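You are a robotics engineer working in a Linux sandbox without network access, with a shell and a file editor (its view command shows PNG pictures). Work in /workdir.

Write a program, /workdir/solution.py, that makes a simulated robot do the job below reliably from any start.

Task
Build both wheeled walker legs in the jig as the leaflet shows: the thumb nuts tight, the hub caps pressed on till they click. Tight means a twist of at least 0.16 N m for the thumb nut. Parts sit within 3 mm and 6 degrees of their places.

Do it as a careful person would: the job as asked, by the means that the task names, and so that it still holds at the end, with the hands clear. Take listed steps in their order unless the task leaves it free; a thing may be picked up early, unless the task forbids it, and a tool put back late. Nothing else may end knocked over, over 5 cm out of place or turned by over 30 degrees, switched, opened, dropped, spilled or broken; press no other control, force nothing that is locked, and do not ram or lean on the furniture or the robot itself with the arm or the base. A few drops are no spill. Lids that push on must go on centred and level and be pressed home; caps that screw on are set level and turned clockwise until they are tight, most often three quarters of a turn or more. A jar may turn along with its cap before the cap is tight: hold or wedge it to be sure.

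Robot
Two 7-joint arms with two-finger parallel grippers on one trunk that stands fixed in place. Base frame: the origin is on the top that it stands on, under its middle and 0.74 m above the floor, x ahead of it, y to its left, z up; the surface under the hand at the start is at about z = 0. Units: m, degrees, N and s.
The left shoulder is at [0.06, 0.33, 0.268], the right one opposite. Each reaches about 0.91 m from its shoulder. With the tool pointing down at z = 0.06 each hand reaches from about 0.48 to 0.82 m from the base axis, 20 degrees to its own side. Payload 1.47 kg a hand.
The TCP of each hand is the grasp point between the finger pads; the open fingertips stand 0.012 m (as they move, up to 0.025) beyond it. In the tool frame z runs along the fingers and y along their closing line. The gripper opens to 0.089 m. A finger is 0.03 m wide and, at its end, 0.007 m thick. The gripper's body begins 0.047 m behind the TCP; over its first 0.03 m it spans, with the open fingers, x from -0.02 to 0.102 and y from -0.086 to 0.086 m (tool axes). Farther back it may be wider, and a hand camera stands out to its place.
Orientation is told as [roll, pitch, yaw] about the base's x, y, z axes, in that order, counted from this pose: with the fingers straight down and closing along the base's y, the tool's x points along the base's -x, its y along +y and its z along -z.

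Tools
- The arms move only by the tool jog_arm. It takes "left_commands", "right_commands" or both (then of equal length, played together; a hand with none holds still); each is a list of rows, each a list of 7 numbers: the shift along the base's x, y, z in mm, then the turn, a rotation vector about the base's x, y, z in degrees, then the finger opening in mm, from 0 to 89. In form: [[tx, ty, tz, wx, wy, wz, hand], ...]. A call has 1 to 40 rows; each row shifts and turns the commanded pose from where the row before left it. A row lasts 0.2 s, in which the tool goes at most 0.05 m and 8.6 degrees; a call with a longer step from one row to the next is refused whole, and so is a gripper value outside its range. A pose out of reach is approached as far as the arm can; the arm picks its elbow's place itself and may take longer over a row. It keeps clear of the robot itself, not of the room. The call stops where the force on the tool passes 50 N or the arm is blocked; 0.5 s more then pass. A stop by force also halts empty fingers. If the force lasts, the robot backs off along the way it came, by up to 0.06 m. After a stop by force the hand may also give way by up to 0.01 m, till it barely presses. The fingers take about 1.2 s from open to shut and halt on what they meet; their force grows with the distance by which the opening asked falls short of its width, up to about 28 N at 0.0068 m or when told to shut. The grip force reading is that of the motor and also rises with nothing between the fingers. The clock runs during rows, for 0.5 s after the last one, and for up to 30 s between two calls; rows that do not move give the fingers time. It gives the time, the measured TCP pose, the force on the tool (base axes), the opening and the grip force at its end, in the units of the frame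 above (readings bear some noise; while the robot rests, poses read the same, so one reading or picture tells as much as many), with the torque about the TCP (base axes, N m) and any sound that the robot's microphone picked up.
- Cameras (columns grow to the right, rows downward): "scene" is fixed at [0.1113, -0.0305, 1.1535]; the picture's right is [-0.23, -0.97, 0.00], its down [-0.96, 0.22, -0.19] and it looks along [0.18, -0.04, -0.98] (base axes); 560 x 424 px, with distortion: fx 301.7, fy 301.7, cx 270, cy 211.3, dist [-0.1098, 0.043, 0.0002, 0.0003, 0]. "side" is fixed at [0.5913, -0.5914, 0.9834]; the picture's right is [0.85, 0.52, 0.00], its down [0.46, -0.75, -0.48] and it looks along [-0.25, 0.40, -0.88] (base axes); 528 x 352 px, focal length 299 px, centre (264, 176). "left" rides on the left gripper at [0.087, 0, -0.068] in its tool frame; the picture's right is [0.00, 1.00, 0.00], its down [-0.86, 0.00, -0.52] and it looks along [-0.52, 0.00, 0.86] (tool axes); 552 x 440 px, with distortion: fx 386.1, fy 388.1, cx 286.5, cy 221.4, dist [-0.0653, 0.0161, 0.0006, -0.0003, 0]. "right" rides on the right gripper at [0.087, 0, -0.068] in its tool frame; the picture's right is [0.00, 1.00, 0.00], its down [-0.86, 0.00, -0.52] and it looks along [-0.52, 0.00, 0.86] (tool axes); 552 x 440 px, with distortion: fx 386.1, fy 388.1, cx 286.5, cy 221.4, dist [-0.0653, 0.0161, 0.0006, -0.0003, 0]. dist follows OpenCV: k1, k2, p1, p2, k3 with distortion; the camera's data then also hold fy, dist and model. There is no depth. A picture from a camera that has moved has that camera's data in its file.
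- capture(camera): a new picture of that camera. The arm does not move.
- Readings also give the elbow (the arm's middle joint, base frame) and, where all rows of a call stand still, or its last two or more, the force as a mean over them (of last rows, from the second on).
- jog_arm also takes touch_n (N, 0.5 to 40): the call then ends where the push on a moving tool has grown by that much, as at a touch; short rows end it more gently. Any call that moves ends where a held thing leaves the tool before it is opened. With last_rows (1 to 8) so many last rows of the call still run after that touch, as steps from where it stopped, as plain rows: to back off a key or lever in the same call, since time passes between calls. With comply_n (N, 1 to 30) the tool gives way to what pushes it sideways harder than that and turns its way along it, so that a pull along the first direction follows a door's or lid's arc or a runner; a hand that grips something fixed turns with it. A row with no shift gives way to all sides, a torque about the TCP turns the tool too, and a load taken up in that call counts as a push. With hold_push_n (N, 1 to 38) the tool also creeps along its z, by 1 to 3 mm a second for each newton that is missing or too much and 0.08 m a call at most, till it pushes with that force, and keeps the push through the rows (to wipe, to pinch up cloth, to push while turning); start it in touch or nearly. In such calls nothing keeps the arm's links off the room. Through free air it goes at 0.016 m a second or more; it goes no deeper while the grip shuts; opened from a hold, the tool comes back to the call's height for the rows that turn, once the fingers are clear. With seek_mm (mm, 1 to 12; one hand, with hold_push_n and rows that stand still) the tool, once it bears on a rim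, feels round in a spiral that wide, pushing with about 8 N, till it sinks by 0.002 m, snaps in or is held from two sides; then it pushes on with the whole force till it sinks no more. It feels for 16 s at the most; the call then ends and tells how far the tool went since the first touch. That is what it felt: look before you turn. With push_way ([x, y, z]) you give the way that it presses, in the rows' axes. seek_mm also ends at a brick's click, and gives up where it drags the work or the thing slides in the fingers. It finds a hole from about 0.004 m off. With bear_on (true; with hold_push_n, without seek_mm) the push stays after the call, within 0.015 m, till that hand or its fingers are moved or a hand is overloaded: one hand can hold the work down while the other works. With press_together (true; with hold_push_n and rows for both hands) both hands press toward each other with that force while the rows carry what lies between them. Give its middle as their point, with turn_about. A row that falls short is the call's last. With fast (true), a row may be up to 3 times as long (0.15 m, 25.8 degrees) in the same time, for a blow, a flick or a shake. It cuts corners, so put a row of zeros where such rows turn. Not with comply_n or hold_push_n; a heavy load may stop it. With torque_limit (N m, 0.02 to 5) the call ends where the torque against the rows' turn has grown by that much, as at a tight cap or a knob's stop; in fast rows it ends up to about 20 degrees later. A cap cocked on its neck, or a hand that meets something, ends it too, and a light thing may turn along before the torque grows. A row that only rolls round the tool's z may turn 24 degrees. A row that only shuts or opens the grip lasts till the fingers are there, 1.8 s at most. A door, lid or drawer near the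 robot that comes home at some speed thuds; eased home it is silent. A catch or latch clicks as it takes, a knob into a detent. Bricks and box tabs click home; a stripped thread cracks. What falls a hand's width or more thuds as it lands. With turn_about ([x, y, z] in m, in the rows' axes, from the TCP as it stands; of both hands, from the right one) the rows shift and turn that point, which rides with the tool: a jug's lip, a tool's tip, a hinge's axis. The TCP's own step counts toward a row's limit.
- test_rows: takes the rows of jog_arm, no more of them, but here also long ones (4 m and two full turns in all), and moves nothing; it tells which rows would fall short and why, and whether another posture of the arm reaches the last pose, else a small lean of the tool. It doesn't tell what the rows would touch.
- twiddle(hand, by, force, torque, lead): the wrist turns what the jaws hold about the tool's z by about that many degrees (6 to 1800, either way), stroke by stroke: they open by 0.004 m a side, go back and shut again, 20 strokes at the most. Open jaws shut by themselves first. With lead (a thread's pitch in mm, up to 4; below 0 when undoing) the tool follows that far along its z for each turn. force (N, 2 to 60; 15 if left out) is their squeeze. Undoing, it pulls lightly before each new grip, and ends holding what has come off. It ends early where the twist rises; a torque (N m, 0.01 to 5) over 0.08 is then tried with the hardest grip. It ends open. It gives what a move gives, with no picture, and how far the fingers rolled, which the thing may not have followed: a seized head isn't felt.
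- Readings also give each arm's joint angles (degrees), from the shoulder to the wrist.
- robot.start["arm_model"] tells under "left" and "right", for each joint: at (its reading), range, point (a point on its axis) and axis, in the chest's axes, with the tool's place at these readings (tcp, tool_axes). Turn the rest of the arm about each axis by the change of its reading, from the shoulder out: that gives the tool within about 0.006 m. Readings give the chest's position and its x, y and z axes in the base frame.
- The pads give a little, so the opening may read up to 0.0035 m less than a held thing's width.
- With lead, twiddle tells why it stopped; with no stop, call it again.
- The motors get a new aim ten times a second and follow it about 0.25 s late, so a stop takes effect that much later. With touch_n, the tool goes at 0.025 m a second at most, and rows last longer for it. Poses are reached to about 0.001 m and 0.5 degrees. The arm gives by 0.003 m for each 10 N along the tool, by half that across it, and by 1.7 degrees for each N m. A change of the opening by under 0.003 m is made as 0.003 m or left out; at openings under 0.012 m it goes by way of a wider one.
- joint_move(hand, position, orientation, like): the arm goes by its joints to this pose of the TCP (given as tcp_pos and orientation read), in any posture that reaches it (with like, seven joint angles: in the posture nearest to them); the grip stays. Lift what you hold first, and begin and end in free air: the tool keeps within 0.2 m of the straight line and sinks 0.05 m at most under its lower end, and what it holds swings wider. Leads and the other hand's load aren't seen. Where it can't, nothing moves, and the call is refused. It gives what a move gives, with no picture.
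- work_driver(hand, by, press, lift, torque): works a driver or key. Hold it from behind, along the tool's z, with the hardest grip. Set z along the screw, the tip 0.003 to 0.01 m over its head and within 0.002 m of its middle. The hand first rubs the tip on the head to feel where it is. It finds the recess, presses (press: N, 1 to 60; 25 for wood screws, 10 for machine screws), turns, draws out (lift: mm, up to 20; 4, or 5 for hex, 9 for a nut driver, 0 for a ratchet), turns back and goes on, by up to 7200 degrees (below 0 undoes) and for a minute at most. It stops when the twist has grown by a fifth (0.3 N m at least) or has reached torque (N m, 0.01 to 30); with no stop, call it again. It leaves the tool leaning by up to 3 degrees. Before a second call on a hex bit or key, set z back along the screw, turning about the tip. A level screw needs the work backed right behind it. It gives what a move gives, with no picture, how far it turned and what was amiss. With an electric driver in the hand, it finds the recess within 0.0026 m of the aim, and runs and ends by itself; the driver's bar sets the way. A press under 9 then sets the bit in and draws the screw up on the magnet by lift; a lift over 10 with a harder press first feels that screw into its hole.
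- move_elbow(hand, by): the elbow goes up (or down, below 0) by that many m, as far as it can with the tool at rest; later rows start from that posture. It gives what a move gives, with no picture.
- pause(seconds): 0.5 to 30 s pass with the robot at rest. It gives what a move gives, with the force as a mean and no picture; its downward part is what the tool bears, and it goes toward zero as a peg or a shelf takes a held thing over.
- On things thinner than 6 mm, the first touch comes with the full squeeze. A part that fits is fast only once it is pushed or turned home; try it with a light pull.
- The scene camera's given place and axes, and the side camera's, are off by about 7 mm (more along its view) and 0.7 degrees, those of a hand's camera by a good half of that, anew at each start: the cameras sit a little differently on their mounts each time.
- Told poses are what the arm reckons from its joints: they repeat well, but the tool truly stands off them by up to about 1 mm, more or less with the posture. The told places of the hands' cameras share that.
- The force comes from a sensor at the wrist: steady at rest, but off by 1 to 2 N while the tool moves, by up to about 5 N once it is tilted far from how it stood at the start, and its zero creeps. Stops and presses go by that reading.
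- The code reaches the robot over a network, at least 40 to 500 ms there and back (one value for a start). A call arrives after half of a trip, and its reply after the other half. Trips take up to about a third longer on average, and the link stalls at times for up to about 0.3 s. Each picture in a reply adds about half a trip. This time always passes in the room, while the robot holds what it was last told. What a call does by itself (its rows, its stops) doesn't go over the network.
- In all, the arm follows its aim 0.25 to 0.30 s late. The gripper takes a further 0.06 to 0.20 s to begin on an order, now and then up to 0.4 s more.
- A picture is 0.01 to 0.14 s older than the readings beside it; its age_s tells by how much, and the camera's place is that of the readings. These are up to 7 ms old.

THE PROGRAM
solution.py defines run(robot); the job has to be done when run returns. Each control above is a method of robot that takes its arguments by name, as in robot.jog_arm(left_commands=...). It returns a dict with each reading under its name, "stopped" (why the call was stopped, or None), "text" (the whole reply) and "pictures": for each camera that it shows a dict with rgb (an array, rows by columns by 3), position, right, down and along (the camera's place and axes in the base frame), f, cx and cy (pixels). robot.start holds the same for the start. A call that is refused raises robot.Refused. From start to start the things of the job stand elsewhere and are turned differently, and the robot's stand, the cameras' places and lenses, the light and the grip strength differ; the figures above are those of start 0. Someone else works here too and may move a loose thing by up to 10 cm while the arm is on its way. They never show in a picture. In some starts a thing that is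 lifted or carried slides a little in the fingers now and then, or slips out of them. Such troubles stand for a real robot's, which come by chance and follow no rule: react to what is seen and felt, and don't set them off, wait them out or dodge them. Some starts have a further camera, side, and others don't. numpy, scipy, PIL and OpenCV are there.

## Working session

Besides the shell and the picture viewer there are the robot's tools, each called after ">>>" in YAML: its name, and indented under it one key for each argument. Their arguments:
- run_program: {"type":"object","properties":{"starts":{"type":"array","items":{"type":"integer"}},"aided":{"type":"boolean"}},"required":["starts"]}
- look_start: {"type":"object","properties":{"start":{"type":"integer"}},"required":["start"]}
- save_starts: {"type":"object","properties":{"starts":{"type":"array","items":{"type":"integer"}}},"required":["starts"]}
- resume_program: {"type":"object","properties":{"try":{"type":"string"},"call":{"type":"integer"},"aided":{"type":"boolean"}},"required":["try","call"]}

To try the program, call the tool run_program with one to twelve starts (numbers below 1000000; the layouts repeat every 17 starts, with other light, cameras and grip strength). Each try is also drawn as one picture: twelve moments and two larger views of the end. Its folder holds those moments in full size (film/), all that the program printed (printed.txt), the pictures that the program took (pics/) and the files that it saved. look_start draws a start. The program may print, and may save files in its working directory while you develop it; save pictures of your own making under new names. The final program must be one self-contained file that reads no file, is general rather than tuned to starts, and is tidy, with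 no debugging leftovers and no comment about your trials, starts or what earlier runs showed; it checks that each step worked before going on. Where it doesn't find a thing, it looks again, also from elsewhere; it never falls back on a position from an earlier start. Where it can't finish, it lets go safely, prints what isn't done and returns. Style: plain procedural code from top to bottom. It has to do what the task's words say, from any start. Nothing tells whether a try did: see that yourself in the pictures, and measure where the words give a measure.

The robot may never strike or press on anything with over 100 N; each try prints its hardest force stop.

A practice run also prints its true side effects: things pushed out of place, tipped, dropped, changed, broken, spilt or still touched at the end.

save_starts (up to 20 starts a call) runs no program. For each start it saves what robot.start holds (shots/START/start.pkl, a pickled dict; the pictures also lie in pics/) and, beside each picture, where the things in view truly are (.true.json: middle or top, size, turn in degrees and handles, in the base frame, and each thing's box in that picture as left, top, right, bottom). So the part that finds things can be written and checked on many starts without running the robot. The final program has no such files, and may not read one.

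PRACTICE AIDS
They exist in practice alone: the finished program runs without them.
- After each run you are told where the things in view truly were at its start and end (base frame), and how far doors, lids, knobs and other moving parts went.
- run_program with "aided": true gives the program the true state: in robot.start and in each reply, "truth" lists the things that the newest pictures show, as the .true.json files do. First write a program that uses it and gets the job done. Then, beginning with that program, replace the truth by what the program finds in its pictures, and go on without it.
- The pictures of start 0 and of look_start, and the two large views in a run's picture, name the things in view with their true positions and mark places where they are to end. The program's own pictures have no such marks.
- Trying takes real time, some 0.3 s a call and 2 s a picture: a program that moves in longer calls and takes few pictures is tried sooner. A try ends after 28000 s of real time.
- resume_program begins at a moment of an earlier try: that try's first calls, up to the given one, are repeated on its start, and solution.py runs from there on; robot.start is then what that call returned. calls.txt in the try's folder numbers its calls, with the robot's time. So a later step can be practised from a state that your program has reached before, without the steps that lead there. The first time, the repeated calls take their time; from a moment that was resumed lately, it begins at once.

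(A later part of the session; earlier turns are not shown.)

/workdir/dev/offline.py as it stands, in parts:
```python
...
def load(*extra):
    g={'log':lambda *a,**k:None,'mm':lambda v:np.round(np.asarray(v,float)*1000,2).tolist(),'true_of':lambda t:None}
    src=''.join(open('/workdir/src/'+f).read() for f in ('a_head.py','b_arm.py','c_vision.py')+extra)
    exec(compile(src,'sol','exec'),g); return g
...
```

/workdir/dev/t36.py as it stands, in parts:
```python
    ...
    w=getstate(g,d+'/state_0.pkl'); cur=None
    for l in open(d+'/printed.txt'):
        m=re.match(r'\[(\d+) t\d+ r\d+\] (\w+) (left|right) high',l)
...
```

View /workdir/pics/m0.png

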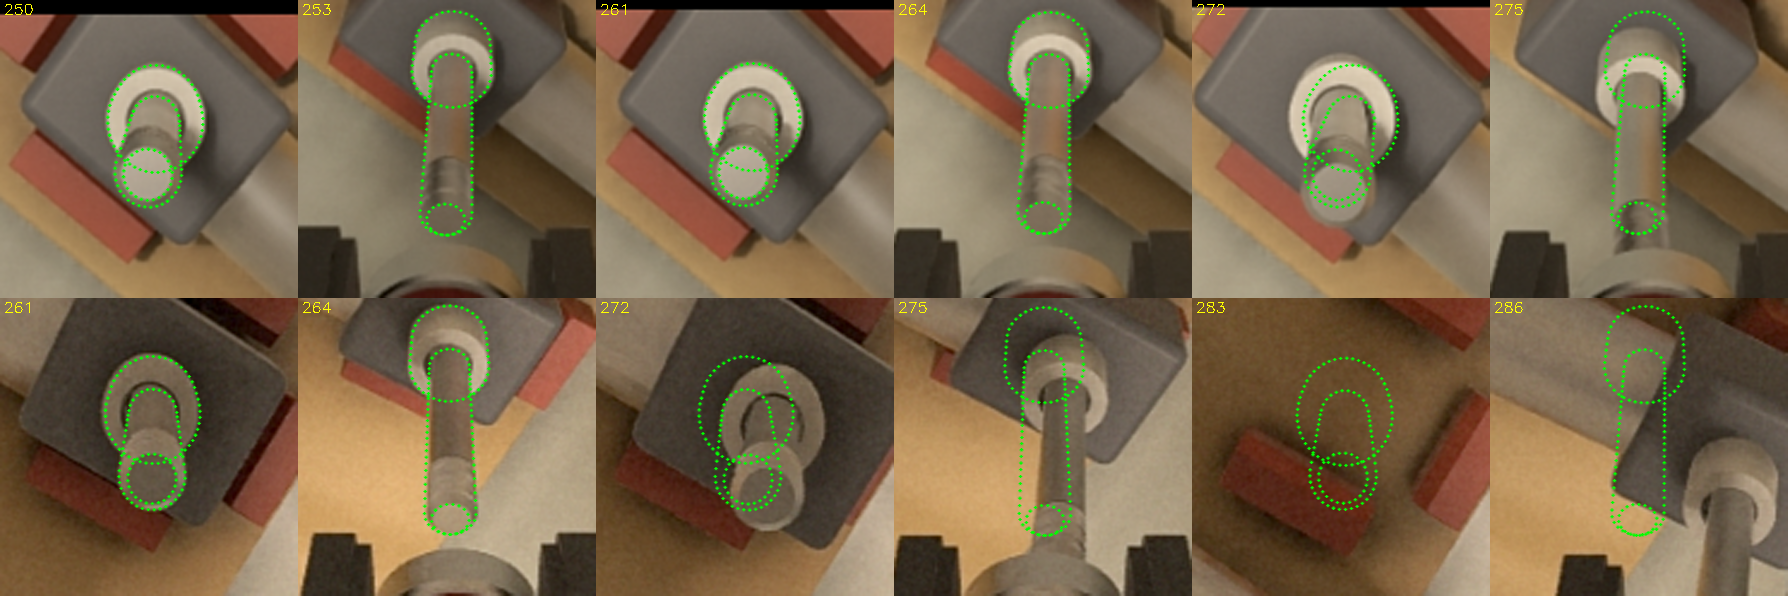

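```bash
cd /workdir && sed -n '/===== 11/,/CHECKPOINT 12/p' runs/015_start125/log.txt | cut -c1-190; echo; sed -n '/===== 10/,$p' runs/015_start131/log.txt | cut -c1-170 | head -64
```

```text
[605 t1116 r3008] ===== 11 ('nut', 0.091, -0.072)
[611 t1129 r3033] nut right high [260.04, -540.33, 0.0] -0.0 low [-0.13, 0.16, 0.0] m0.93 s1.00 both [-0.24, 0.27, 0.28] m0.97 true [0.26, -0.54] z[0.0, 0.013] tilt 0 yaw -60.0
[616 t1135 r3049] gripped 0.0256 27.3 at [-0.84, 0.0, 27.72] seen [0.53, -0.11, -0.0] 0.94
[624 t1147 r3080]    held [0.04, 0.01, -0.0] 0.99
[624 t1147 r3080] axle [-1.76, -0.81, 0.92] m0.68 s1.00 [226.26, -183.17, 11.08]
[627 t1150 r3087]    approach [-0.03, -0.31, 0.38] [-0.24 -0.33  0.2 ]
[628 t1153 r3094] entered [-0.19, 0.31, 100.98] [-1.8 -1.  -0.2]
[629 t1156 r3106]    stroke 240 False [-0.66, 0.07, 7.48] [-2.9 -0.8 -2.2] [0.12, -0.27, 0.03] 0.0256 [ 46.6 -46.8  -5.8 171.7  -5.1  55.6 155.7]
[631 t1166 r3131]    stroke 320 False [-0.26, 0.17, 0.28] [-5.2  1.3  2.2] [0.17, -0.22, 0.03] 0.0259 [ 47.2 -46.7  -7.1 173.1  -6.2  53.3 156. ]
[633 t1178 r3156]    stroke 320 False [-0.06, -0.03, -1.82] [-6.3  1.8  1.4] [0.19, 0.0, 0.03] 0.0253 [ 47.7 -46.   -7.6 173.1  -6.8  53.  156.8]
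[635 t1189 r3191]    stroke 320 False [-0.26, 0.07, -1.42] [-3.2  1.1  0.4] [0.26, -0.16, 0.03] 0.0253 [ 48.3 -46.2  -8.5 173.   -7.4  53.  157.2]
[637 t1200 r3225]    stroke 320 False [0.04, 0.27, -1.72] [-4.1  1.5  0.9] [0.21, 0.05, 0.02] 0.0259 [ 48.9 -46.   -9.  173.   -8.1  53.  157.9]
[639 t1210 r3259]    stroke 320 False [0.04, -0.03, -1.82] [-6.8  1.4  1.6] [0.25, 0.07, 0.03] 0.0253 [ 49.7 -46.1  -9.9 172.9  -9.   53.2 158.7]
[641 t1223 r3305]    stroke 320 False [-0.26, -0.13, -0.62] [-6.   1.6  1.2] [0.24, 0.08, 0.04] 0.0256 [ 49.9 -46.7 -10.1 173.1  -9.3  53.4 158.5]
[643 t1233 r3339]     jog_arm stopped: stopped in row 12 (right hand): the torque grew by the amount asked; the commanded pose is {}
[643 t1233 r3339]    stroke 320 True [0.14, 0.37, -0.92] [ 0.  -0.2 -0.1] [0.11, -0.3, -0.02] 0.0253 [ 72.  -53.3 -36.  171.5 -32.7  60.1  61.9]
[645 t1239 r3356]    tighten twist 0.04 [-1.26, -0.03, -0.72] [-1.2 -0.8 -0.3] [0.13, -0.21, 0.05] 0.0259 [0.0, -0.3, -70.6]
[646 t1240 r3361]    tighten twist 0.11 [-1.26, -0.03, -0.72] [-1.4 -0.7 -0.3] [0.13, -0.19, 0.12] 0.0259 [0.0, -0.3, -75.5]
[647 t1242 r3366]    tighten twist 0.15 [-1.26, -0.03, -0.72] [-1.3 -0.5 -0.4] [0.09, -0.23, 0.16] 0.0259 [0.0, -0.3, -80.5]
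[648 t1243 r3371]    tighten twist 0.23 [-1.36, 0.17, -0.72] [-1.7 -0.2 -0.2] [0.11, -0.27, 0.24] 0.0259 [0.0, -0.2, -85.3]
[649 t1244 r3376]    tighten twist 0.26 [-1.46, 0.27, -0.72] [-1.2 -0.8  0. ] [0.12, -0.2, 0.27] 0.0259 [0.0, -0.3, -90.4]
[654 t1249 r3391] nut in place? [-1.61, 1.62, 0.0] -0.0 m0.67 s1.00 true [0.225, -0.182] z[0.091, 0.103] tilt 0 yaw 87.0
[654 t1249 r3391] CHECKPOINT 12

[528 t990 r2476] ===== 10 ('nut', 0.091, 0.072)
[535 t1008 r2507] nut right high [218.1, 6.17, 0.0] -0.0 low [0.0, 0.0, 0.0] m0.00 s1.00 both [0.0, 0.12, 0.31] m0.48 true [0.19, 0.064] z[0.0, 0.013] tilt 0 yaw 155.0
[543 t1028 r2541] nut right high [596.91, -462.54, -0.0] -0.0 low [0.33, -0.94, 0.0] m0.98 s1.00 both [0.32, -0.93, 0.08] m0.79 true [0.597, -0.463] z[0.0, 0.013] tilt 0 
[548 t1035 r2553] gripped 0.0256 16.5 at [-0.73, -0.0, 27.92] seen [0.2, 0.14, -0.0] 0.99
[556 t1048 r2585]    held [-0.01, -0.03, 0.0] 0.99
[556 t1048 r2585] axle [0.86, 1.44, 0.31] m0.75 s1.00 [275.72, -88.75, 11.69]
[559 t1052 r2594]    approach [0.67, -0.32, 0.38] [0.03 0.41 0.  ]
[560 t1055 r2604] entered [0.88, 0.11, 98.28] [-0.5  0.7  0.7]
[561 t1057 r2615]    stroke 130 False [-0.32, -0.25, 6.68] [-4.5 -0.4  5.2] [-0.04, 0.13, 0.04] 0.0252 [ 22.3 -21.2  26.6 154.1  12.8  46.3 158.5]
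[563 t1069 r2652]    stroke 320 False [0.48, 0.55, -2.42] [-3.2  2.1  0.7] [0.02, 0.09, 0.03] 0.0256 [ 21.  -20.4  28.1 155.3  14.   43.4 157.6]
[565 t1080 r2687]    stroke 320 False [0.38, 0.05, -1.12] [-4.1  1.4  3.8] [-0.11, 0.02, 0.04] 0.0256 [ 22.9 -20.2  26.1 155.1  12.8  43.9 158.2]
[567 t1090 r2723]    stroke 320 False [-0.02, -0.15, -1.72] [-0.3  1.   0.3] [-0.08, -0.03, 0.03] 0.0252 [ 23.1 -20.3  26.3 155.4  12.5  43.5 159. ]
[569 t1102 r2762]    stroke 320 False [0.28, -0.25, -1.32] [0.  1.1 0.3] [-0.04, -0.02, 0.03] 0.0256 [ 23.2 -20.2  25.8 155.2  12.8  43.8 158.1]
[571 t1112 r2799]    stroke 320 False [0.08, 0.25, -1.42] [0.  0.8 1.1] [-0.04, -0.05, 0.03] 0.0256 [ 23.2 -20.   25.9 155.   12.4  44.  158.8]
[573 t1122 r2836]    stroke 320 False [-0.02, -0.25, -1.62] [0.2 1.5 0.5] [-0.07, -0.01, 0.04] 0.0252 [ 22.8 -20.4  26.5 155.4  12.9  43.5 158.5]
[575 t1130 r2861]     jog_arm stopped: stopped in row 7 (right hand): the torque grew by the amount asked; the commanded pose is  {}
[575 t1130 r2861]    stroke 320 True [-0.02, 0.45, -0.82] [-0.5 -1.2  1.9] [-0.16, -0.06, -0.01] 0.0252 [ 57.5 -18.5  -9.6 155.3  -4.5  43.1 -53.9]
[577 t1136 r2876]    tighten twist 0.03 [-0.12, -0.05, 0.48] [-0.4  0.6  0.3] [-0.08, -0.08, 0.06] 0.0256 [0.1, 0.0, 30.6]
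[578 t1137 r2882]    tighten twist 0.07 [-0.12, -0.05, 0.48] [-0.4  0.7  0.5] [-0.08, -0.06, 0.1] 0.0256 [0.1, 0.0, 25.8]
[579 t1138 r2886]    tighten twist 0.14 [-0.12, 0.05, 0.48] [-0.1  0.4  0.3] [-0.04, -0.07, 0.17] 0.0256 [0.1, 0.0, 20.6]
[580 t1139 r2891]    tighten twist 0.20 [-0.12, 0.05, 0.48] [-0.2  0.7  0.6] [-0.08, -0.05, 0.23] 0.0256 [0.1, 0.0, 15.9]
[581 t1140 r2898]    tighten twist 0.18 [-0.22, 0.05, 0.48] [-0.4  0.4  0.5] [-0.04, -0.06, 0.21] 0.0259 [0.1, 0.0, 11.0]
[582 t1142 r2904]    tighten twist 0.14 [-0.22, 0.15, 0.48] [-0.3  0.8  0.5] [-0.05, -0.04, 0.17] 0.0259 [0.1, 0.0, 5.7]
[583 t1144 r2912]    tighten twist 0.05 [-0.32, 0.15, 0.38] [-0.4  0.4  0.5] [-0.04, -0.05, 0.08] 0.0256 [0.1, 0.0, 0.5]
[584 t1145 r2918]    tighten twist 0.08 [-0.42, 0.25, 0.38] [-0.4  0.5  0.6] [-0.05, -0.08, 0.11] 0.0252 [0.1, 0.0, -4.5]
[585 t1146 r2923]    tighten twist 0.20 [-0.32, 0.25, 0.38] [-2.8  1.5  1. ] [-0.04, -0.02, 0.23] 0.0252 [0.1, 0.0, -9.1]
[586 t1147 r2929]    tighten twist 0.23 [-0.12, 0.25, 0.38] [-0.4  0.7  0.4] [-0.08, -0.05, 0.26] 0.0256 [0.1, 0.1, -14.1]
[587 t1148 r2935]    tighten twist 0.16 [-0.22, 0.35, 0.38] [-0.3  0.6  0.2] [-0.07, -0.06, 0.19] 0.0259 [0.1, 0.1, -19.2]
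[588 t1150 r2940]    tighten twist 0.15 [-0.32, 0.45, 0.38] [-0.1  0.6  0.4] [-0.08, -0.03, 0.18] 0.0259 [0.1, 0.1, -24.2]
[589 t1151 r2947]    tighten twist 0.09 [-0.32, 0.45, 0.38] [-0.3  0.6  0.3] [-0.06, -0.07, 0.12] 0.0259 [0.1, 0.1, -29.5]
[590 t1152 r2953]    tighten twist 0.05 [-0.42, 0.45, 0.48] [-0.3  0.6  0.5] [-0.06, -0.05, 0.08] 0.0256 [0.1, 0.1, -34.3]
[591 t1153 r2959]    tighten twist 0.14 [-0.42, -0.05, 0.58] [0.2 1.8 0.4] [0.02, -0.08, 0.17] 0.0252 [0.3, 0.1, -39.1]
[592 t1154 r2966]    tighten twist 0.19 [-0.02, 0.25, 0.48] [-0.2  1.   0.3] [-0.1, -0.02, 0.22] 0.0256 [0.1, 0.1, -44.2]
[593 t1156 r2973]    tighten twist 0.18 [-0.12, 0.25, 0.38] [-0.4  0.6  0.2] [-0.09, -0.08, 0.21] 0.0259 [0.1, 0.1, -49.1]
[594 t1157 r2980]    tighten twist 0.14 [-0.12, 0.35, 0.38] [-0.4  0.7  0.3] [-0.08, -0.06, 0.17] 0.0259 [0.1, 0.1, -54.2]
[595 t1158 r2985]    tighten twist 0.08 [-0.22, -0.35, 0.18] [0.4 1.4 0.4] [-0.06, -0.06, 0.11] 0.0259 [0.2, 0.1, -59.3]
[596 t1159 r2991]    tighten twist 0.04 [-0.12, 0.05, 0.08] [-0.1  1.   0.1] [-0.07, -0.05, 0.07] 0.0256 [0.2, 0.1, -64.2]
[597 t1160 r2997]    tighten twist 0.14 [-0.12, 0.05, 0.08] [-0.4  0.8  0.5] [-0.09, -0.07, 0.17] 0.0252 [0.2, 0.1, -69.2]
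[598 t1162 r3003]    tighten twist 0.22 [-0.12, 0.15, 0.08] [-0.2  0.7  0.3] [-0.08, -0.07, 0.25] 0.0256 [0.2, 0.1, -74.2]
[599 t1163 r3013]     jog_arm stopped: stopped in row 6 (right hand): the torque grew by the amount asked; the commanded pose is  {}
[599 t1163 r3013]    stroke 230 True [-0.22, -0.35, -1.22] [1.6 0.8 0.3] [-0.18, -0.1, -0.13] 0.0252 [ 46.1 -18.4   2.2 155.5   0.9  42.9  13. ]
[601 t1169 r3034]    tighten twist 0.18 [-0.42, 0.35, 0.18] [-0.3  0.4  0.3] [-0.05, -0.06, 0.21] 0.0256 [0.1, 0.1, -39.7]
[602 t1170 r3040]    tighten twist 0.16 [-0.52, 0.45, 0.18] [-0.4  0.6  0.5] [-0.06, -0.05, 0.19] 0.0259 [0.1, 0.1, -44.7]
[603 t1171 r3046]    tighten twist 0.13 [-0.82, 0.35, 0.28] [-0.4  0.5  0.1] [-0.06, -0.06, 0.16] 0.0259 [0.1, 0.1, -49.7]
[604 t1173 r3051]    tighten twist 0.09 [-0.82, 0.35, 0.28] [-0.3  0.4  0.2] [-0.06, -0.04, 0.12] 0.0259 [0.1, 0.1, -55.0]
[605 t1174 r3057]    tighten twist 0.02 [-0.82, 0.35, 0.28] [-0.3  0.5  0.3] [-0.06, -0.05, 0.05] 0.0256 [0.1, 0.1, -60.1]
[606 t1175 r3064]     jog_arm stopped: stopped in row 3 (right hand): the torque grew by the amount asked; the commanded pose is  {}
[606 t1175 r3064]    stroke 240 True [-0.52, 0.45, -0.72] [0.3 0.4 0.1] [-0.05, -0.08, -0.22] 0.0252 [ 57.1 -18.7  -9.1 155.5  -4.2  43.  -60.7]
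[608 t1181 r3086]    tighten twist 0.01 [-0.12, 0.05, 0.58] [-0.3  0.7  0.3] [-0.06, -0.04, 0.04] 0.0256 [0.0, 0.0, 27.3]
[609 t1182 r3092]    tighten twist 0.01 [-0.12, 0.05, 0.58] [-0.3  0.6  0.4] [-0.05, -0.04, 0.04] 0.0252 [0.1, 0.0, 22.3]
[610 t1184 r3098]    tighten twist 0.22 [-0.32, 0.15, 0.58] [-0.7  0.6  0.6] [-0.06, -0.07, 0.25] 0.0252 [0.0, 0.0, 18.0]
[611 t1185 r3104]    tighten twist 0.19 [-0.02, 0.25, 0.58] [-0.3  0.6  0.4] [-0.04, -0.07, 0.22] 0.0256 [0.0, 0.0, 12.7]
[612 t1186 r3110]    tighten twist 0.16 [-0.22, 0.25, 0.48] [-0.3  0.4  0.5] [-0.07, -0.04, 0.19] 0.0259 [0.0, 0.0, 7.8]
[613 t1187 r3116]    tighten twist 0.11 [-0.22, 0.25, 0.48] [-0.5  0.6  0.2] [-0.06, -0.09, 0.14] 0.0259 [0.1, 0.0, 2.6]
[614 t1188 r3121]    tighten twist 0.08 [-0.22, 0.25, 0.48] [-0.3  0.4  0.5] [-0.04, -0.05, 0.11] 0.0256 [0.0, 0.0, -2.4]
[615 t1190 r3127]    tighten twist 0.02 [-0.22, 0.35, 0.48] [-0.2  0.5  0.4] [-0.04, -0.04, 0.05] 0.0252 [0.1, 0.0, -7.6]
[616 t1191 r3133]     jog_arm stopped: stopped in row 3 (right hand): the torque grew by the amount asked; the commanded pose is  {}
[616 t1191 r3133]    stroke 290 True [-0.22, 0.55, -0.12] [-0.7  0.5  0.2] [-0.06, -0.04, -0.16] 0.0252 [  65.2  -19.3  -17.6  155.3   -8.3   43.5 -115.2]
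[618 t1196 r3154]    tighten twist 0.16 [0.08, 0.15, 0.38] [-0.1  0.5  0.3] [-0.05, -0.01, 0.19] 0.0259 [0.0, 0.0, 35.2]
[619 t1197 r3162]    tighten twist 0.12 [-0.02, 0.15, 0.38] [-0.3  0.4  0.4] [-0.05, -0.06, 0.15] 0.0259 [0.0, 0.0, 30.1]
[620 t1199 r3169]    tighten twist 0.01 [-0.02, 0.15, 0.28] [-0.3  0.5  0.3] [-0.04, -0.04, 0.04] 0.0256 [0.0, 0.0, 25.1]
[621 t1200 r3173]    tighten twist 0.14 [-0.02, 0.15, 0.28] [0.1 0.2 0.3] [-0.03, -0.02, 0.17] 0.0252 [0.0, 0.0, 20.3]
[622 t1201 r3178]    tighten twist 0.21 [0.28, 0.25, 0.28] [ 0.6  0.8 -0.2] [-0.04, -0.08, 0.24] 0.0256 [0.0, -0.1, 15.3]
[623 t1202 r3185]    tighten twist 0.18 [-0.02, 0.25, 0.28] [-0.5  0.4  0.5] [-0.03, -0.08, 0.21] 0.0256 [0.0, -0.1, 10.2]
```

```bash
cd /workdir && for s in 121 123 124 125 127 131 132 134 135; do echo "$s: $(grep 'gripped' runs/015_start$s/log.txt | awk '{printf "%s/%s ", $5*1000,$6}' )"; done; for s in 121 123 124 127 132 134; do grep -h tighten runs/015_start$s/log.txt | awk '{printf "%s ", $6}'; echo; done;  grep -h tighten runs/015_start135/log.txt | awk '{printf "%s ", $6}' | cut -c1-900
```

```text
121: 24.9/18.6 24.9/16.8 15.6/21.2 15.6/20.2 22/22.0 21.6/19.8 47.3/25.0 47.3/24.8 22/21.7 21.6/19.5 25.5/19.4 26/21.5 45.1/16.1 45.1/16.6 
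123: 24.9/21.8 24.9/21.0 15.1/24.7 15.7/20.5 22/27.5 22/27.6 48.1/26.9 46.7/23.5 21.2/24.0 21.5/22.0 26.1/27.6 25.2/22.0 45.5/21.9 45.2/21.5 
124: 24.8/21.1 24.8/21.5 15.7/19.3 15.7/18.7 22/21.4 21.6/21.8 25.2/21.6 48.1/27.1 48.1/26.6 21.2/21.9 21.6/21.4 25.6/21.9 25.2/21.8 45.2/22.3 45.2/21.1 
125: 24.8/27.1 21.6/18.9 24.8/27.1 16/21.2 16/21.5 21.6/27.3 21.6/27.2 25.6/26.8 46.7/22.4 48/26.4 21.6/27.0 22.1/27.4 25.9/27.7 25.6/27.3 44.8/24.6 45.1/27.2 
127: 24.8/27.0 24.8/26.9 15.6/20.8 15.6/17.0 21.6/27.7 21.2/27.5 46.8/23.9 47.2/24.2 21.2/27.6 21.6/27.0 25.2/27.5 26/27.3 45.2/27.2 45.2/27.3 
131: 24.8/18.2 24.8/16.8 15.8/20.5 15.5/16.6 15.1/17.0 22/19.1 22/20.5 46.8/23.7 46.8/23.7 47.9/25.4 21.2/18.5 21.2/16.8 25.6/16.5 
132: 24.7/27.1 24.7/27.1 15.6/20.8 15.1/17.3 21.6/27.0 21.6/27.2 47.5/26.2 48/26.0 22.1/26.8 22.1/27.6 25.7/19.8 25.9/27.1 25.9/27.4 45.1/24.7 45.6/27.7 
134: 24.7/26.7 24.7/27.2 16.1/20.5 15.6/19.0 21.1/27.1 22.1/27.3 48/26.9 46.1/22.8 21.6/26.8 21.6/27.6 25.7/26.9 25.9/27.2 45.6/26.5 45.6/26.7 
135: 24.8/19.3 24.8/18.3 24.8/16.8 24.8/16.6 15.5/21.8 15.2/17.1 21.3/16.6 21.3/16.6 21.5/18.8 47.5/26.1 47.5/25.4 22/19.9 22/21.4 25.5/19.4 25.5/16.5 
0.06 0.12 0.19 0.21 0.15 0.10 0.04 0.01 0.08 0.10 0.11 0.19 0.16 0.12 0.06 0.11 0.24 0.12 0.17 0.21 0.17 0.08 0.05 0.02 0.08 -0.01 0.23 0.20 0.18 0.13 0.08 0.03 0.08 0.14 0.23 0.18 0.15 0.10 0.07 0.10 0.23 0.17 0.13 0.11 0.07 0.11 0.23 0.18 0.14 0.11 0.02 0.10 0.09 0.06 0.24 
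0.13 0.14 0.08 0.19 0.24 0.19 0.23 0.30 
0.08 0.13 0.19 0.25 0.18 0.10 0.06 0.26 
0.29 0.20 0.18 0.13 0.11 0.23 0.29 
0.10 0.14 0.22 0.28 0.00 0.01 0.00 0.01 0.24 
0.05 0.10 0.17 0.22 0.27 0.23 0.29 
0.10 0.14 0.20 0.23 0.21 0.16 0.10 0.08 0.02 0.18 0.14 0.09 0.10 0.24 0.16 0.23 0.19 0.16 0.13 0.07 0.03 0.00 0.21 0.19 0.16 0.11 0.05 0.02 0.06 0.12 0.21 0.17 0.14 0.06 0.05 0.10 0.23 0.16 0.14 0.08 0.02 0.06 0.23 0.17 0.15 0.10 0.04 0.09 0.22 0.18 0.11 0.10 0.05 0.08 0.20 0.18 0.14 0.09 0.05 0.03 -0.03 0.16 0.20 0.15 0.11 0.08 0.02 0.06 0.21 0.17 0.12 0.09 0.03 0.00 0.18 0.18 0.16 0.11 0.05 0.00 -0.01 0.16 0.17 0.15 0.09 0.02 0.07 0.19 0.16 0.12 0.09 0.02 0.04 0.20 0.15 0.12 0.07 0.04 0.05 0.21 0.17 0.13 0.08 0.05 0.08 0.21 0.13 0.12 0.09 0.05 0.02 0.01 0.12 0.19 0.16 0.12 0.06 0.01 0.06 0.22 0.17 0.12 0.06 0.04 0.05 0.19 0.16 0.13 0.09 0.03 0.17 0.18 0.16 0.12 0.07 -0.04 0.16 0.17 0.13 0.11 0.05 0.00 0.02 0.15 0.18 0.14 0.11 0.05 0.01 0.03 0.20 0.13 0.13 0.08 0.03 0.08 0.20 0.12 0.10 0.09 0.03 0.06 0.18 0.16 0.12 0.06 0.02 0.02 0.20 0.16 0.12 0.09 0.05 0.05 0.21 0.15 0.13 0.08 0.03 0.
```

```bash
cd /workdir && for s in 124 125 131 132 135; do echo "== $s"; grep -n -B3 -A4 "DROPPED\|put aside" runs/015_start$s/log.txt | cut -c1-200 | grep -v "OFF\|REFUSED" | head -40; done
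```

```text
== 124
86-[282 t493 r1272] ===== 6 ('wheel', 0.053, 0.072)
87-[288 t506 r1298] nut right high [171.11, -32.24, 0.0] 0.0 low [-0.4, 0.06, 0.0] m0.90 s1.00 both [0.56, 0.14, 1.11] m0.72 true [0.171, -0.032] z[0.0, 0.013] tilt 0 yaw 163.0
88-[293 t512 r1308] gripped 0.0252 21.6 at [-0.29, 0.0, 28.29] seen [0.07, -0.06, 0.0] 0.9
89:[299 t530 r1353] put aside nut [339.89, -220.48, 0.0] foot [340.28, -220.3, 1.11]
90-[310 t551 r1389] wheel right high [57.18, 173.4, 0.0] -0.0 low [0.04, -0.1, -0.0] m0.91 s0.94 both [0.03, -0.07, 0.02] m0.98 true [0.057, 0.174] z[0.0, 0.036] tilt 0 yaw -169.0
91-[315 t558 r1404] gripped 0.0481 27.1 at [-0.17, 0.0, 47.18] seen [0.02, -0.11, 0.0] 0.73
92-[320 t567 r1423]    held [-0.0, 0.03, -0.0] 0.68
93-[320 t567 r1423] axle [0.19, 0.55, -0.72] m0.76 s1.00 [224.91, 60.62, 12.72]
== 125
15-[150 t285 r662] leg right high [115.11, -434.8, -0.0] 190.06 low [-0.33, -0.26, -0.0] m1.00 s0.60 both [-0.2, -0.22, -0.48] m1.00 true [0.115, -0.435] z[0.0, 0.09] tilt 0 yaw 100.0
16-[155 t293 r676] gripped 0.0216 18.9 at [40.56, -0.0, 43.75] seen [0.23, -0.1, -0.16] 1.0
17-[156 t294 r680]     jog_arm stopped: stopped in row 3 (right hand): the held thing left the tool; the commanded pose is now the {}
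18:[156 t294 r680] DROPPED [154.5, -428.0, 54.0]
19-[200 t376 r876] leg right high [114.86, -434.72, -0.0] 189.89 low [-0.04, -0.45, -0.0] m1.00 s0.60 both [0.07, -0.41, -0.46] m1.00 true [0.115, -0.435] z[0.0, 0.09] tilt 0 yaw 100.0
20-[205 t384 r897] gripped 0.0248 27.1 at [40.35, 0.0, 29.57] seen [0.39, -0.21, -0.4] 0.96
22-[214 t397 r933]    held [0.17, -0.11, -0.41] 0.97 [-0.    0.03  0.  ]
--
89-[372 t673 r1678] ===== 6 ('wheel', 0.053, 0.072)
90-[378 t686 r1703] nut right high [246.49, 37.82, -0.0] -0.0 low [0.08, 0.57, 0.0] m0.96 s1.00 both [0.17, 0.67, 0.21] m0.86 true [0.246, 0.038] z[0.0, 0.013] tilt 0 yaw 9.0
91-[383 t692 r1718] gripped 0.0256 26.8 at [0.26, 0.0, 28.59] seen [0.5, -0.1, -0.0] 1.0
92:[390 t712 r1764] put aside nut [249.94, 100.19, 0.0] foot [250.15, 100.55, 0.31]
93-[400 t731 r1796] wheel right high [379.97, 85.73, 0.0] -0.0 low [-0.02, 0.3, -0.0] m1.00 s0.94 both [-0.01, 0.16, -0.17] m1.00 true [0.38, 0.085] z[0.0, 0.036] tilt 0 yaw 24.0
94-[403 t738 r1812] bad width 0.0384
95-[410 t749 r1837] moved {'kind': 'wheel', 'p': array([0.4431, 0.1048, 0.    ]), 'yaw': -1.2970396762791237e-13, 'built': False, 'seen': np.float64(1.0), 'match': 0.9047619047619048}
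96-[416 t760 r1861] wheel right high [443.26, 104.69, 0.0] 0.0 low [-0.12, 0.31, -0.0] m0.94 s0.94 both [-0.08, 0.19, -0.09] m0.95 true [0.443, 0.104] z[0.0, 0.036] tilt 0 yaw 23.0
== 131
33-[225 t446 r1031] spacer left high [517.0, 194.06, 20.0] -0.0 low [-0.29, -0.2, 0.0] m0.89 s1.00 both [-0.01, -0.63, 0.66] m0.90 true [0.517, 0.193] z[0.02, 0.032] tilt 0 yaw -74.0
34-[230 t453 r1047] gripped 0.0155 16.6 at [-0.4, 0.0, 28.45] seen [0.5, -0.03, -0.0] 0.75
35-[239 t469 r1099]    held [-1.48, 0.05, -0.0] 0.52
36:[245 t487 r1148] put aside spacer [299.77, 50.52, 0.0] foot [299.72, 50.42, -0.65]
37-[254 t504 r1187] spacer left high [299.48, 51.32, 0.0] 20.0 low [-0.0, -0.4, 0.0] m0.80 s1.00 both [-0.04, -0.25, -0.11] m0.85 true [0.3, 0.05] z[0.0, 0.012] tilt 0 yaw -52.0
38-[259 t511 r1204] gripped 0.0151 17.0 at [0.83, 0.0, 28.5] seen [0.07, -0.02, -0.0] 0.74
39-[267 t523 r1237]    held [-0.07, 0.1, -0.0] 0.56
40-[267 t523 r1237] axle [-0.25, -0.27, -0.29] m0.68 s1.00 [274.96, -231.13, 12.29]
--
87-[367 t715 r1718] wheel left high [433.78, 43.93, 0.0] 0.0 low [-0.16, -0.31, 0.0] m0.85 s0.95 both [-0.13, -0.25, 0.17] m0.94 true [0.434, 0.043] z[0.0, 0.036] tilt 0 yaw -162.0
88-[372 t723 r1736] gripped 0.0468 23.7 at [0.27, 0.0, 46.63] seen [0.72, 0.09, 0.0] 0.64
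89-[373 t725 r1741]     jog_arm stopped: stopped in row 7 (left hand): the held thing left the tool; the commanded pose is now the  {}
90:[373 t725 r1741] DROPPED [434.1, 44.6, 117.0]
91-[384 t743 r1774] wheel left high [433.9, 44.13, 0.0] -0.0 low [0.02, -0.38, 0.0] m0.79 s0.95 both [-0.01, -0.26, 0.1] m0.89 true [0.434, 0.043] z[0.0, 0.036] tilt 0 yaw -161.0
92-[389 t752 r1791] gripped 0.0468 23.7 at [-0.53, 0.0, 47.3] seen [0.32, 0.07, 0.0] 0.69
93-[395 t765 r1822]    held [0.0, -0.01, 0.0] 0.74
94-[395 t765 r1823] axle [-1.63, -0.09, 0.09] m0.51 s1.00 [275.93, -86.51, 11.91]
== 132
156-[473 t904 r2362] gripped 0.0257 19.8 at [-13.5, 0.0, 30.78] seen [0.27, 0.23, -0.0] 0.58
159:[483 t930 r2427] put aside nut [460.01, 149.99, 0.0] foot [459.99, 149.4, 3.33]
160-[489 t940 r2447] moved {'kind': 'nut', 'p': array([ 0.46  ,  0.1493, -0.    ]), 'yaw': 8.327606431603187e-15, 'built': False, 'seen': np.float64(1.0), 'match': 0.9326923076923077}
161-[495 t953 r2463] nut left high [459.76, 149.19, -0.0] -0.0 low [0.23, 0.14, 0.0] m0.96 s1.00 both [0.21, 0.13, 0.01] m0.89 true [0.46, 0.149] z[0.0, 0.013] tilt 0 yaw 144.0
162-[500 t960 r2475] gripped 0.0259 27.1 at [-0.38, -0.0, 28.79] seen [0.06, 0.15, -0.0] 0.98
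163-[508 t972 r2509]    held [-0.11, -0.03, 0.0] 0.99
== 135
17-[126 t247 r566] leg down [0.45, 0.09, 7.89] [ 0.6  0.  -1.2] [-0.03, 0.01, -0.02] [0.0, -0.3, 180.0]
18-[129 t250 r573]    released [-4.81, -0.84, 2.24] 10.73 0.24 true [0.391, -0.133] z[0.012, 0.102] tilt 0 yaw -90.0
19-[133 t254 r588]    held [-2.98, -0.78, 4.95] 0.2 [-0.   -2.99 -0.  ]
20:[139 t275 r640] put aside leg [509.49, -300.19, 0.0] foot [510.04, -300.03, 7.89]
21-[148 t292 r674] leg right high [511.5, -300.49, -0.0] 340.06 low [0.72, -0.27, -0.0] m1.00 s0.80 both [0.63, -0.23, -0.12] m0.78 true [0.512, -0.3] z[0.0, 0.09] tilt 0 yaw -110.0
22-[153 t300 r698] gripped 0.0248 16.8 at [9.64, 0.0, 29.68] seen [0.69, -0.08, -0.3] 0.87
23-[158 t308 r719]    held [0.37, -0.04, -0.31] 0.88 [-0.    0.03  0.  ]
24-[161 t315 r734] leg down [0.25, 0.17, 8.36] [ 2.3 -0.4 -1. ] [-0.03, 0.04, 0.0] [-0.1, 0.1, -179.8]
25-[164 t317 r742]    released [-2.53, 0.25, 4.13] 8.61 0.23 true [0.39, -0.132] z[0.012, 0.102] tilt 0 yaw -90.0
26-[168 t322 r756]    held [2.4, -0.56, 3.46] 0.21 [-0.    2.28  0.  ]
27:[174 t341 r804] put aside leg [479.49, -300.19, 0.0] foot [480.48, -300.14, 8.36]
28-[183 t358 r848] leg right high [481.25, -300.62, -0.0] 340.14 low [0.45, -0.16, -0.0] m1.00 s0.80 both [0.3, -0.08, -0.27] m0.98 true [0.481, -0.3] z[0.0, 0.09] tilt 0 yaw -110.0
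29-[188 t366 r868] gripped 0.0248 16.6 at [10.46, -0.0, 29.75] seen [0.61, -0.02, -0.24] 0.87
30-[193 t376 r890]    held [0.32, -0.02, -0.25] 0.87 [-0.    0.52  0.  ]
31-[196 t383 r908] leg down [0.72, 0.32, 5.61] [ 0.1 -0.3 -1.3] [0.01, 0.0, 0.01] [0.1, -1.0, 179.9]
--
56-[271 t518 r1230] bearing left high [409.84, 373.15, 20.0] -0.0 low [0.41, -0.69, 0.0] m1.00 s1.00 both [-0.3, -0.05, 1.07] m1.00 true [0.41, 0.373] z[0.02, 0.027] tilt 0 yaw -84.0
57-[276 t524 r1241] gripped 0.0213 16.6 at [-0.3, 0.0, 25.93] seen [-0.4, -0.15, 0.0] 1.0
58-[285 t539 r1291]    held [2.42, -0.05, -0.0] 0.6
59:[291 t556 r1337] put aside bearing [299.49, 179.81, 0.0] foot [299.6, 179.53, 3.77]
60-[300 t575 r1367] bearing left high [297.6, 180.53, -0.0] -140.0 low [0.35, -0.75, 0.0] m1.00 s1.00 both [0.36, -0.69, 0.07] m0.81 true [0.298, 0.18] z[0.0, 0.007] tilt 0 yaw 136.0
61-[305 t581 r1382] gripped 0.0213 16.6 at [-0.26, -0.0, 26.43] seen [0.34, -0.01, -0.0] 0.97
62-[313 t594 r1412]    held [0.03, -0.03, -0.0] 0.97
63-[313 t594 r1412] axle [0.62, -0.27, 0.01] m0.76 s1.00 [275.09, 12.37, 11.99]
```

```bash
cd /workdir && for d in runs/01[1-5]_*; do f=$d/log.txt; [ -f $f ] || f=$d/printed.txt; grep -H -B6 "DROPPED" $f | grep "gripped\|DROPPED\|left the tool" | tail -12 | cut -c1-170 | sed 's#runs/##; s#/printed.txt##; s#/log.txt##'; done | grep -v "left the tool" | head -60
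```

```text
011_start1-[306 t468 r1132] gripped 0.0216 27.4 at [0.21, -0.0, 26.76] seen [-0.15, -0.0, -0.0] 1.0
011_start1:[307 t472 r1143] DROPPED [444.0, 361.8, 179.9]
013_start103-[161 t328 r696] gripped 0.0248 16.5 at [9.69, -0.0, 29.47] seen [-0.18, 0.16, -0.04] 1.0
013_start103:[162 t331 r703] DROPPED [412.6, -299.2, 123.7]
013_start105-[163 t321 r640] gripped 0.0151 17.1 at [-0.31, 0.0, 28.3] seen [-0.04, 0.06, -0.0] 0.72
013_start105:[169 t333 r673] DROPPED [225.5, 61.3, 152.4]
015_start125-[155 t293 r676] gripped 0.0216 18.9 at [40.56, -0.0, 43.75] seen [0.23, -0.1, -0.16] 1.0
015_start125:[156 t294 r680] DROPPED [154.5, -428.0, 54.0]
015_start131-[372 t723 r1736] gripped 0.0468 23.7 at [0.27, 0.0, 46.63] seen [0.72, 0.09, 0.0] 0.64
015_start131:[373 t725 r1741] DROPPED [434.1, 44.6, 117.0]
```

```bash
cd /workdir && sed -n 146,157p runs/015_start125/calls.txt | cut -c1-200; python3 - <<'E'
import pickle
for n in (147,150,155,200,205):
    try: d=pickle.load(open(f'/workdir/runs/015_start125/view_{n:04d}.pkl','rb'))
    except Exception as e: print(n,e); continue
    print(n,d['now']['right_tcp_pos'],d['now']['right_orientation'],d['now']['right_joint angles'])
E
```

```text
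146 277.7 s pause
147 277.9 s capture
148 284.3 s jog_arm
149 285.4 s pause
150 285.6 s capture
151 287.7 s jog_arm
152 290.0 s jog_arm
153 291.5 s jog_arm
154 292.7 s pause
155 292.9 s capture
156 294.1 s jog_arm
157 295.5 s jog_arm
147 [0.1546, -0.428, 0.1849] [0.1, 0.0, 10.0] [-7.4, -39.2, -22.0, 155.9, 164.5, -62.2, -27.4]
150 [0.1545, -0.4278, 0.067] [0.1, 0.0, 10.0] [-4.2, -21.3, -30.9, 166.1, 160.6, -33.9, -27.1]
155 [0.1548, -0.4279, 0.0433] [0.1, 0.0, 10.0] [-2.0, -14.9, -34.4, 166.7, 161.5, -26.9, -28.9]
200 [0.154, -0.428, 0.0677] [0.2, -0.1, 10.0] [-2.2, -22.1, -32.5, 166.2, 159.4, -34.4, -25.5]
205 [0.1548, -0.428, 0.0289] [-0.4, 0.3, 10.0] [1.7, -10.8, -37.3, 167.0, 161.4, -22.6, -27.8]
```

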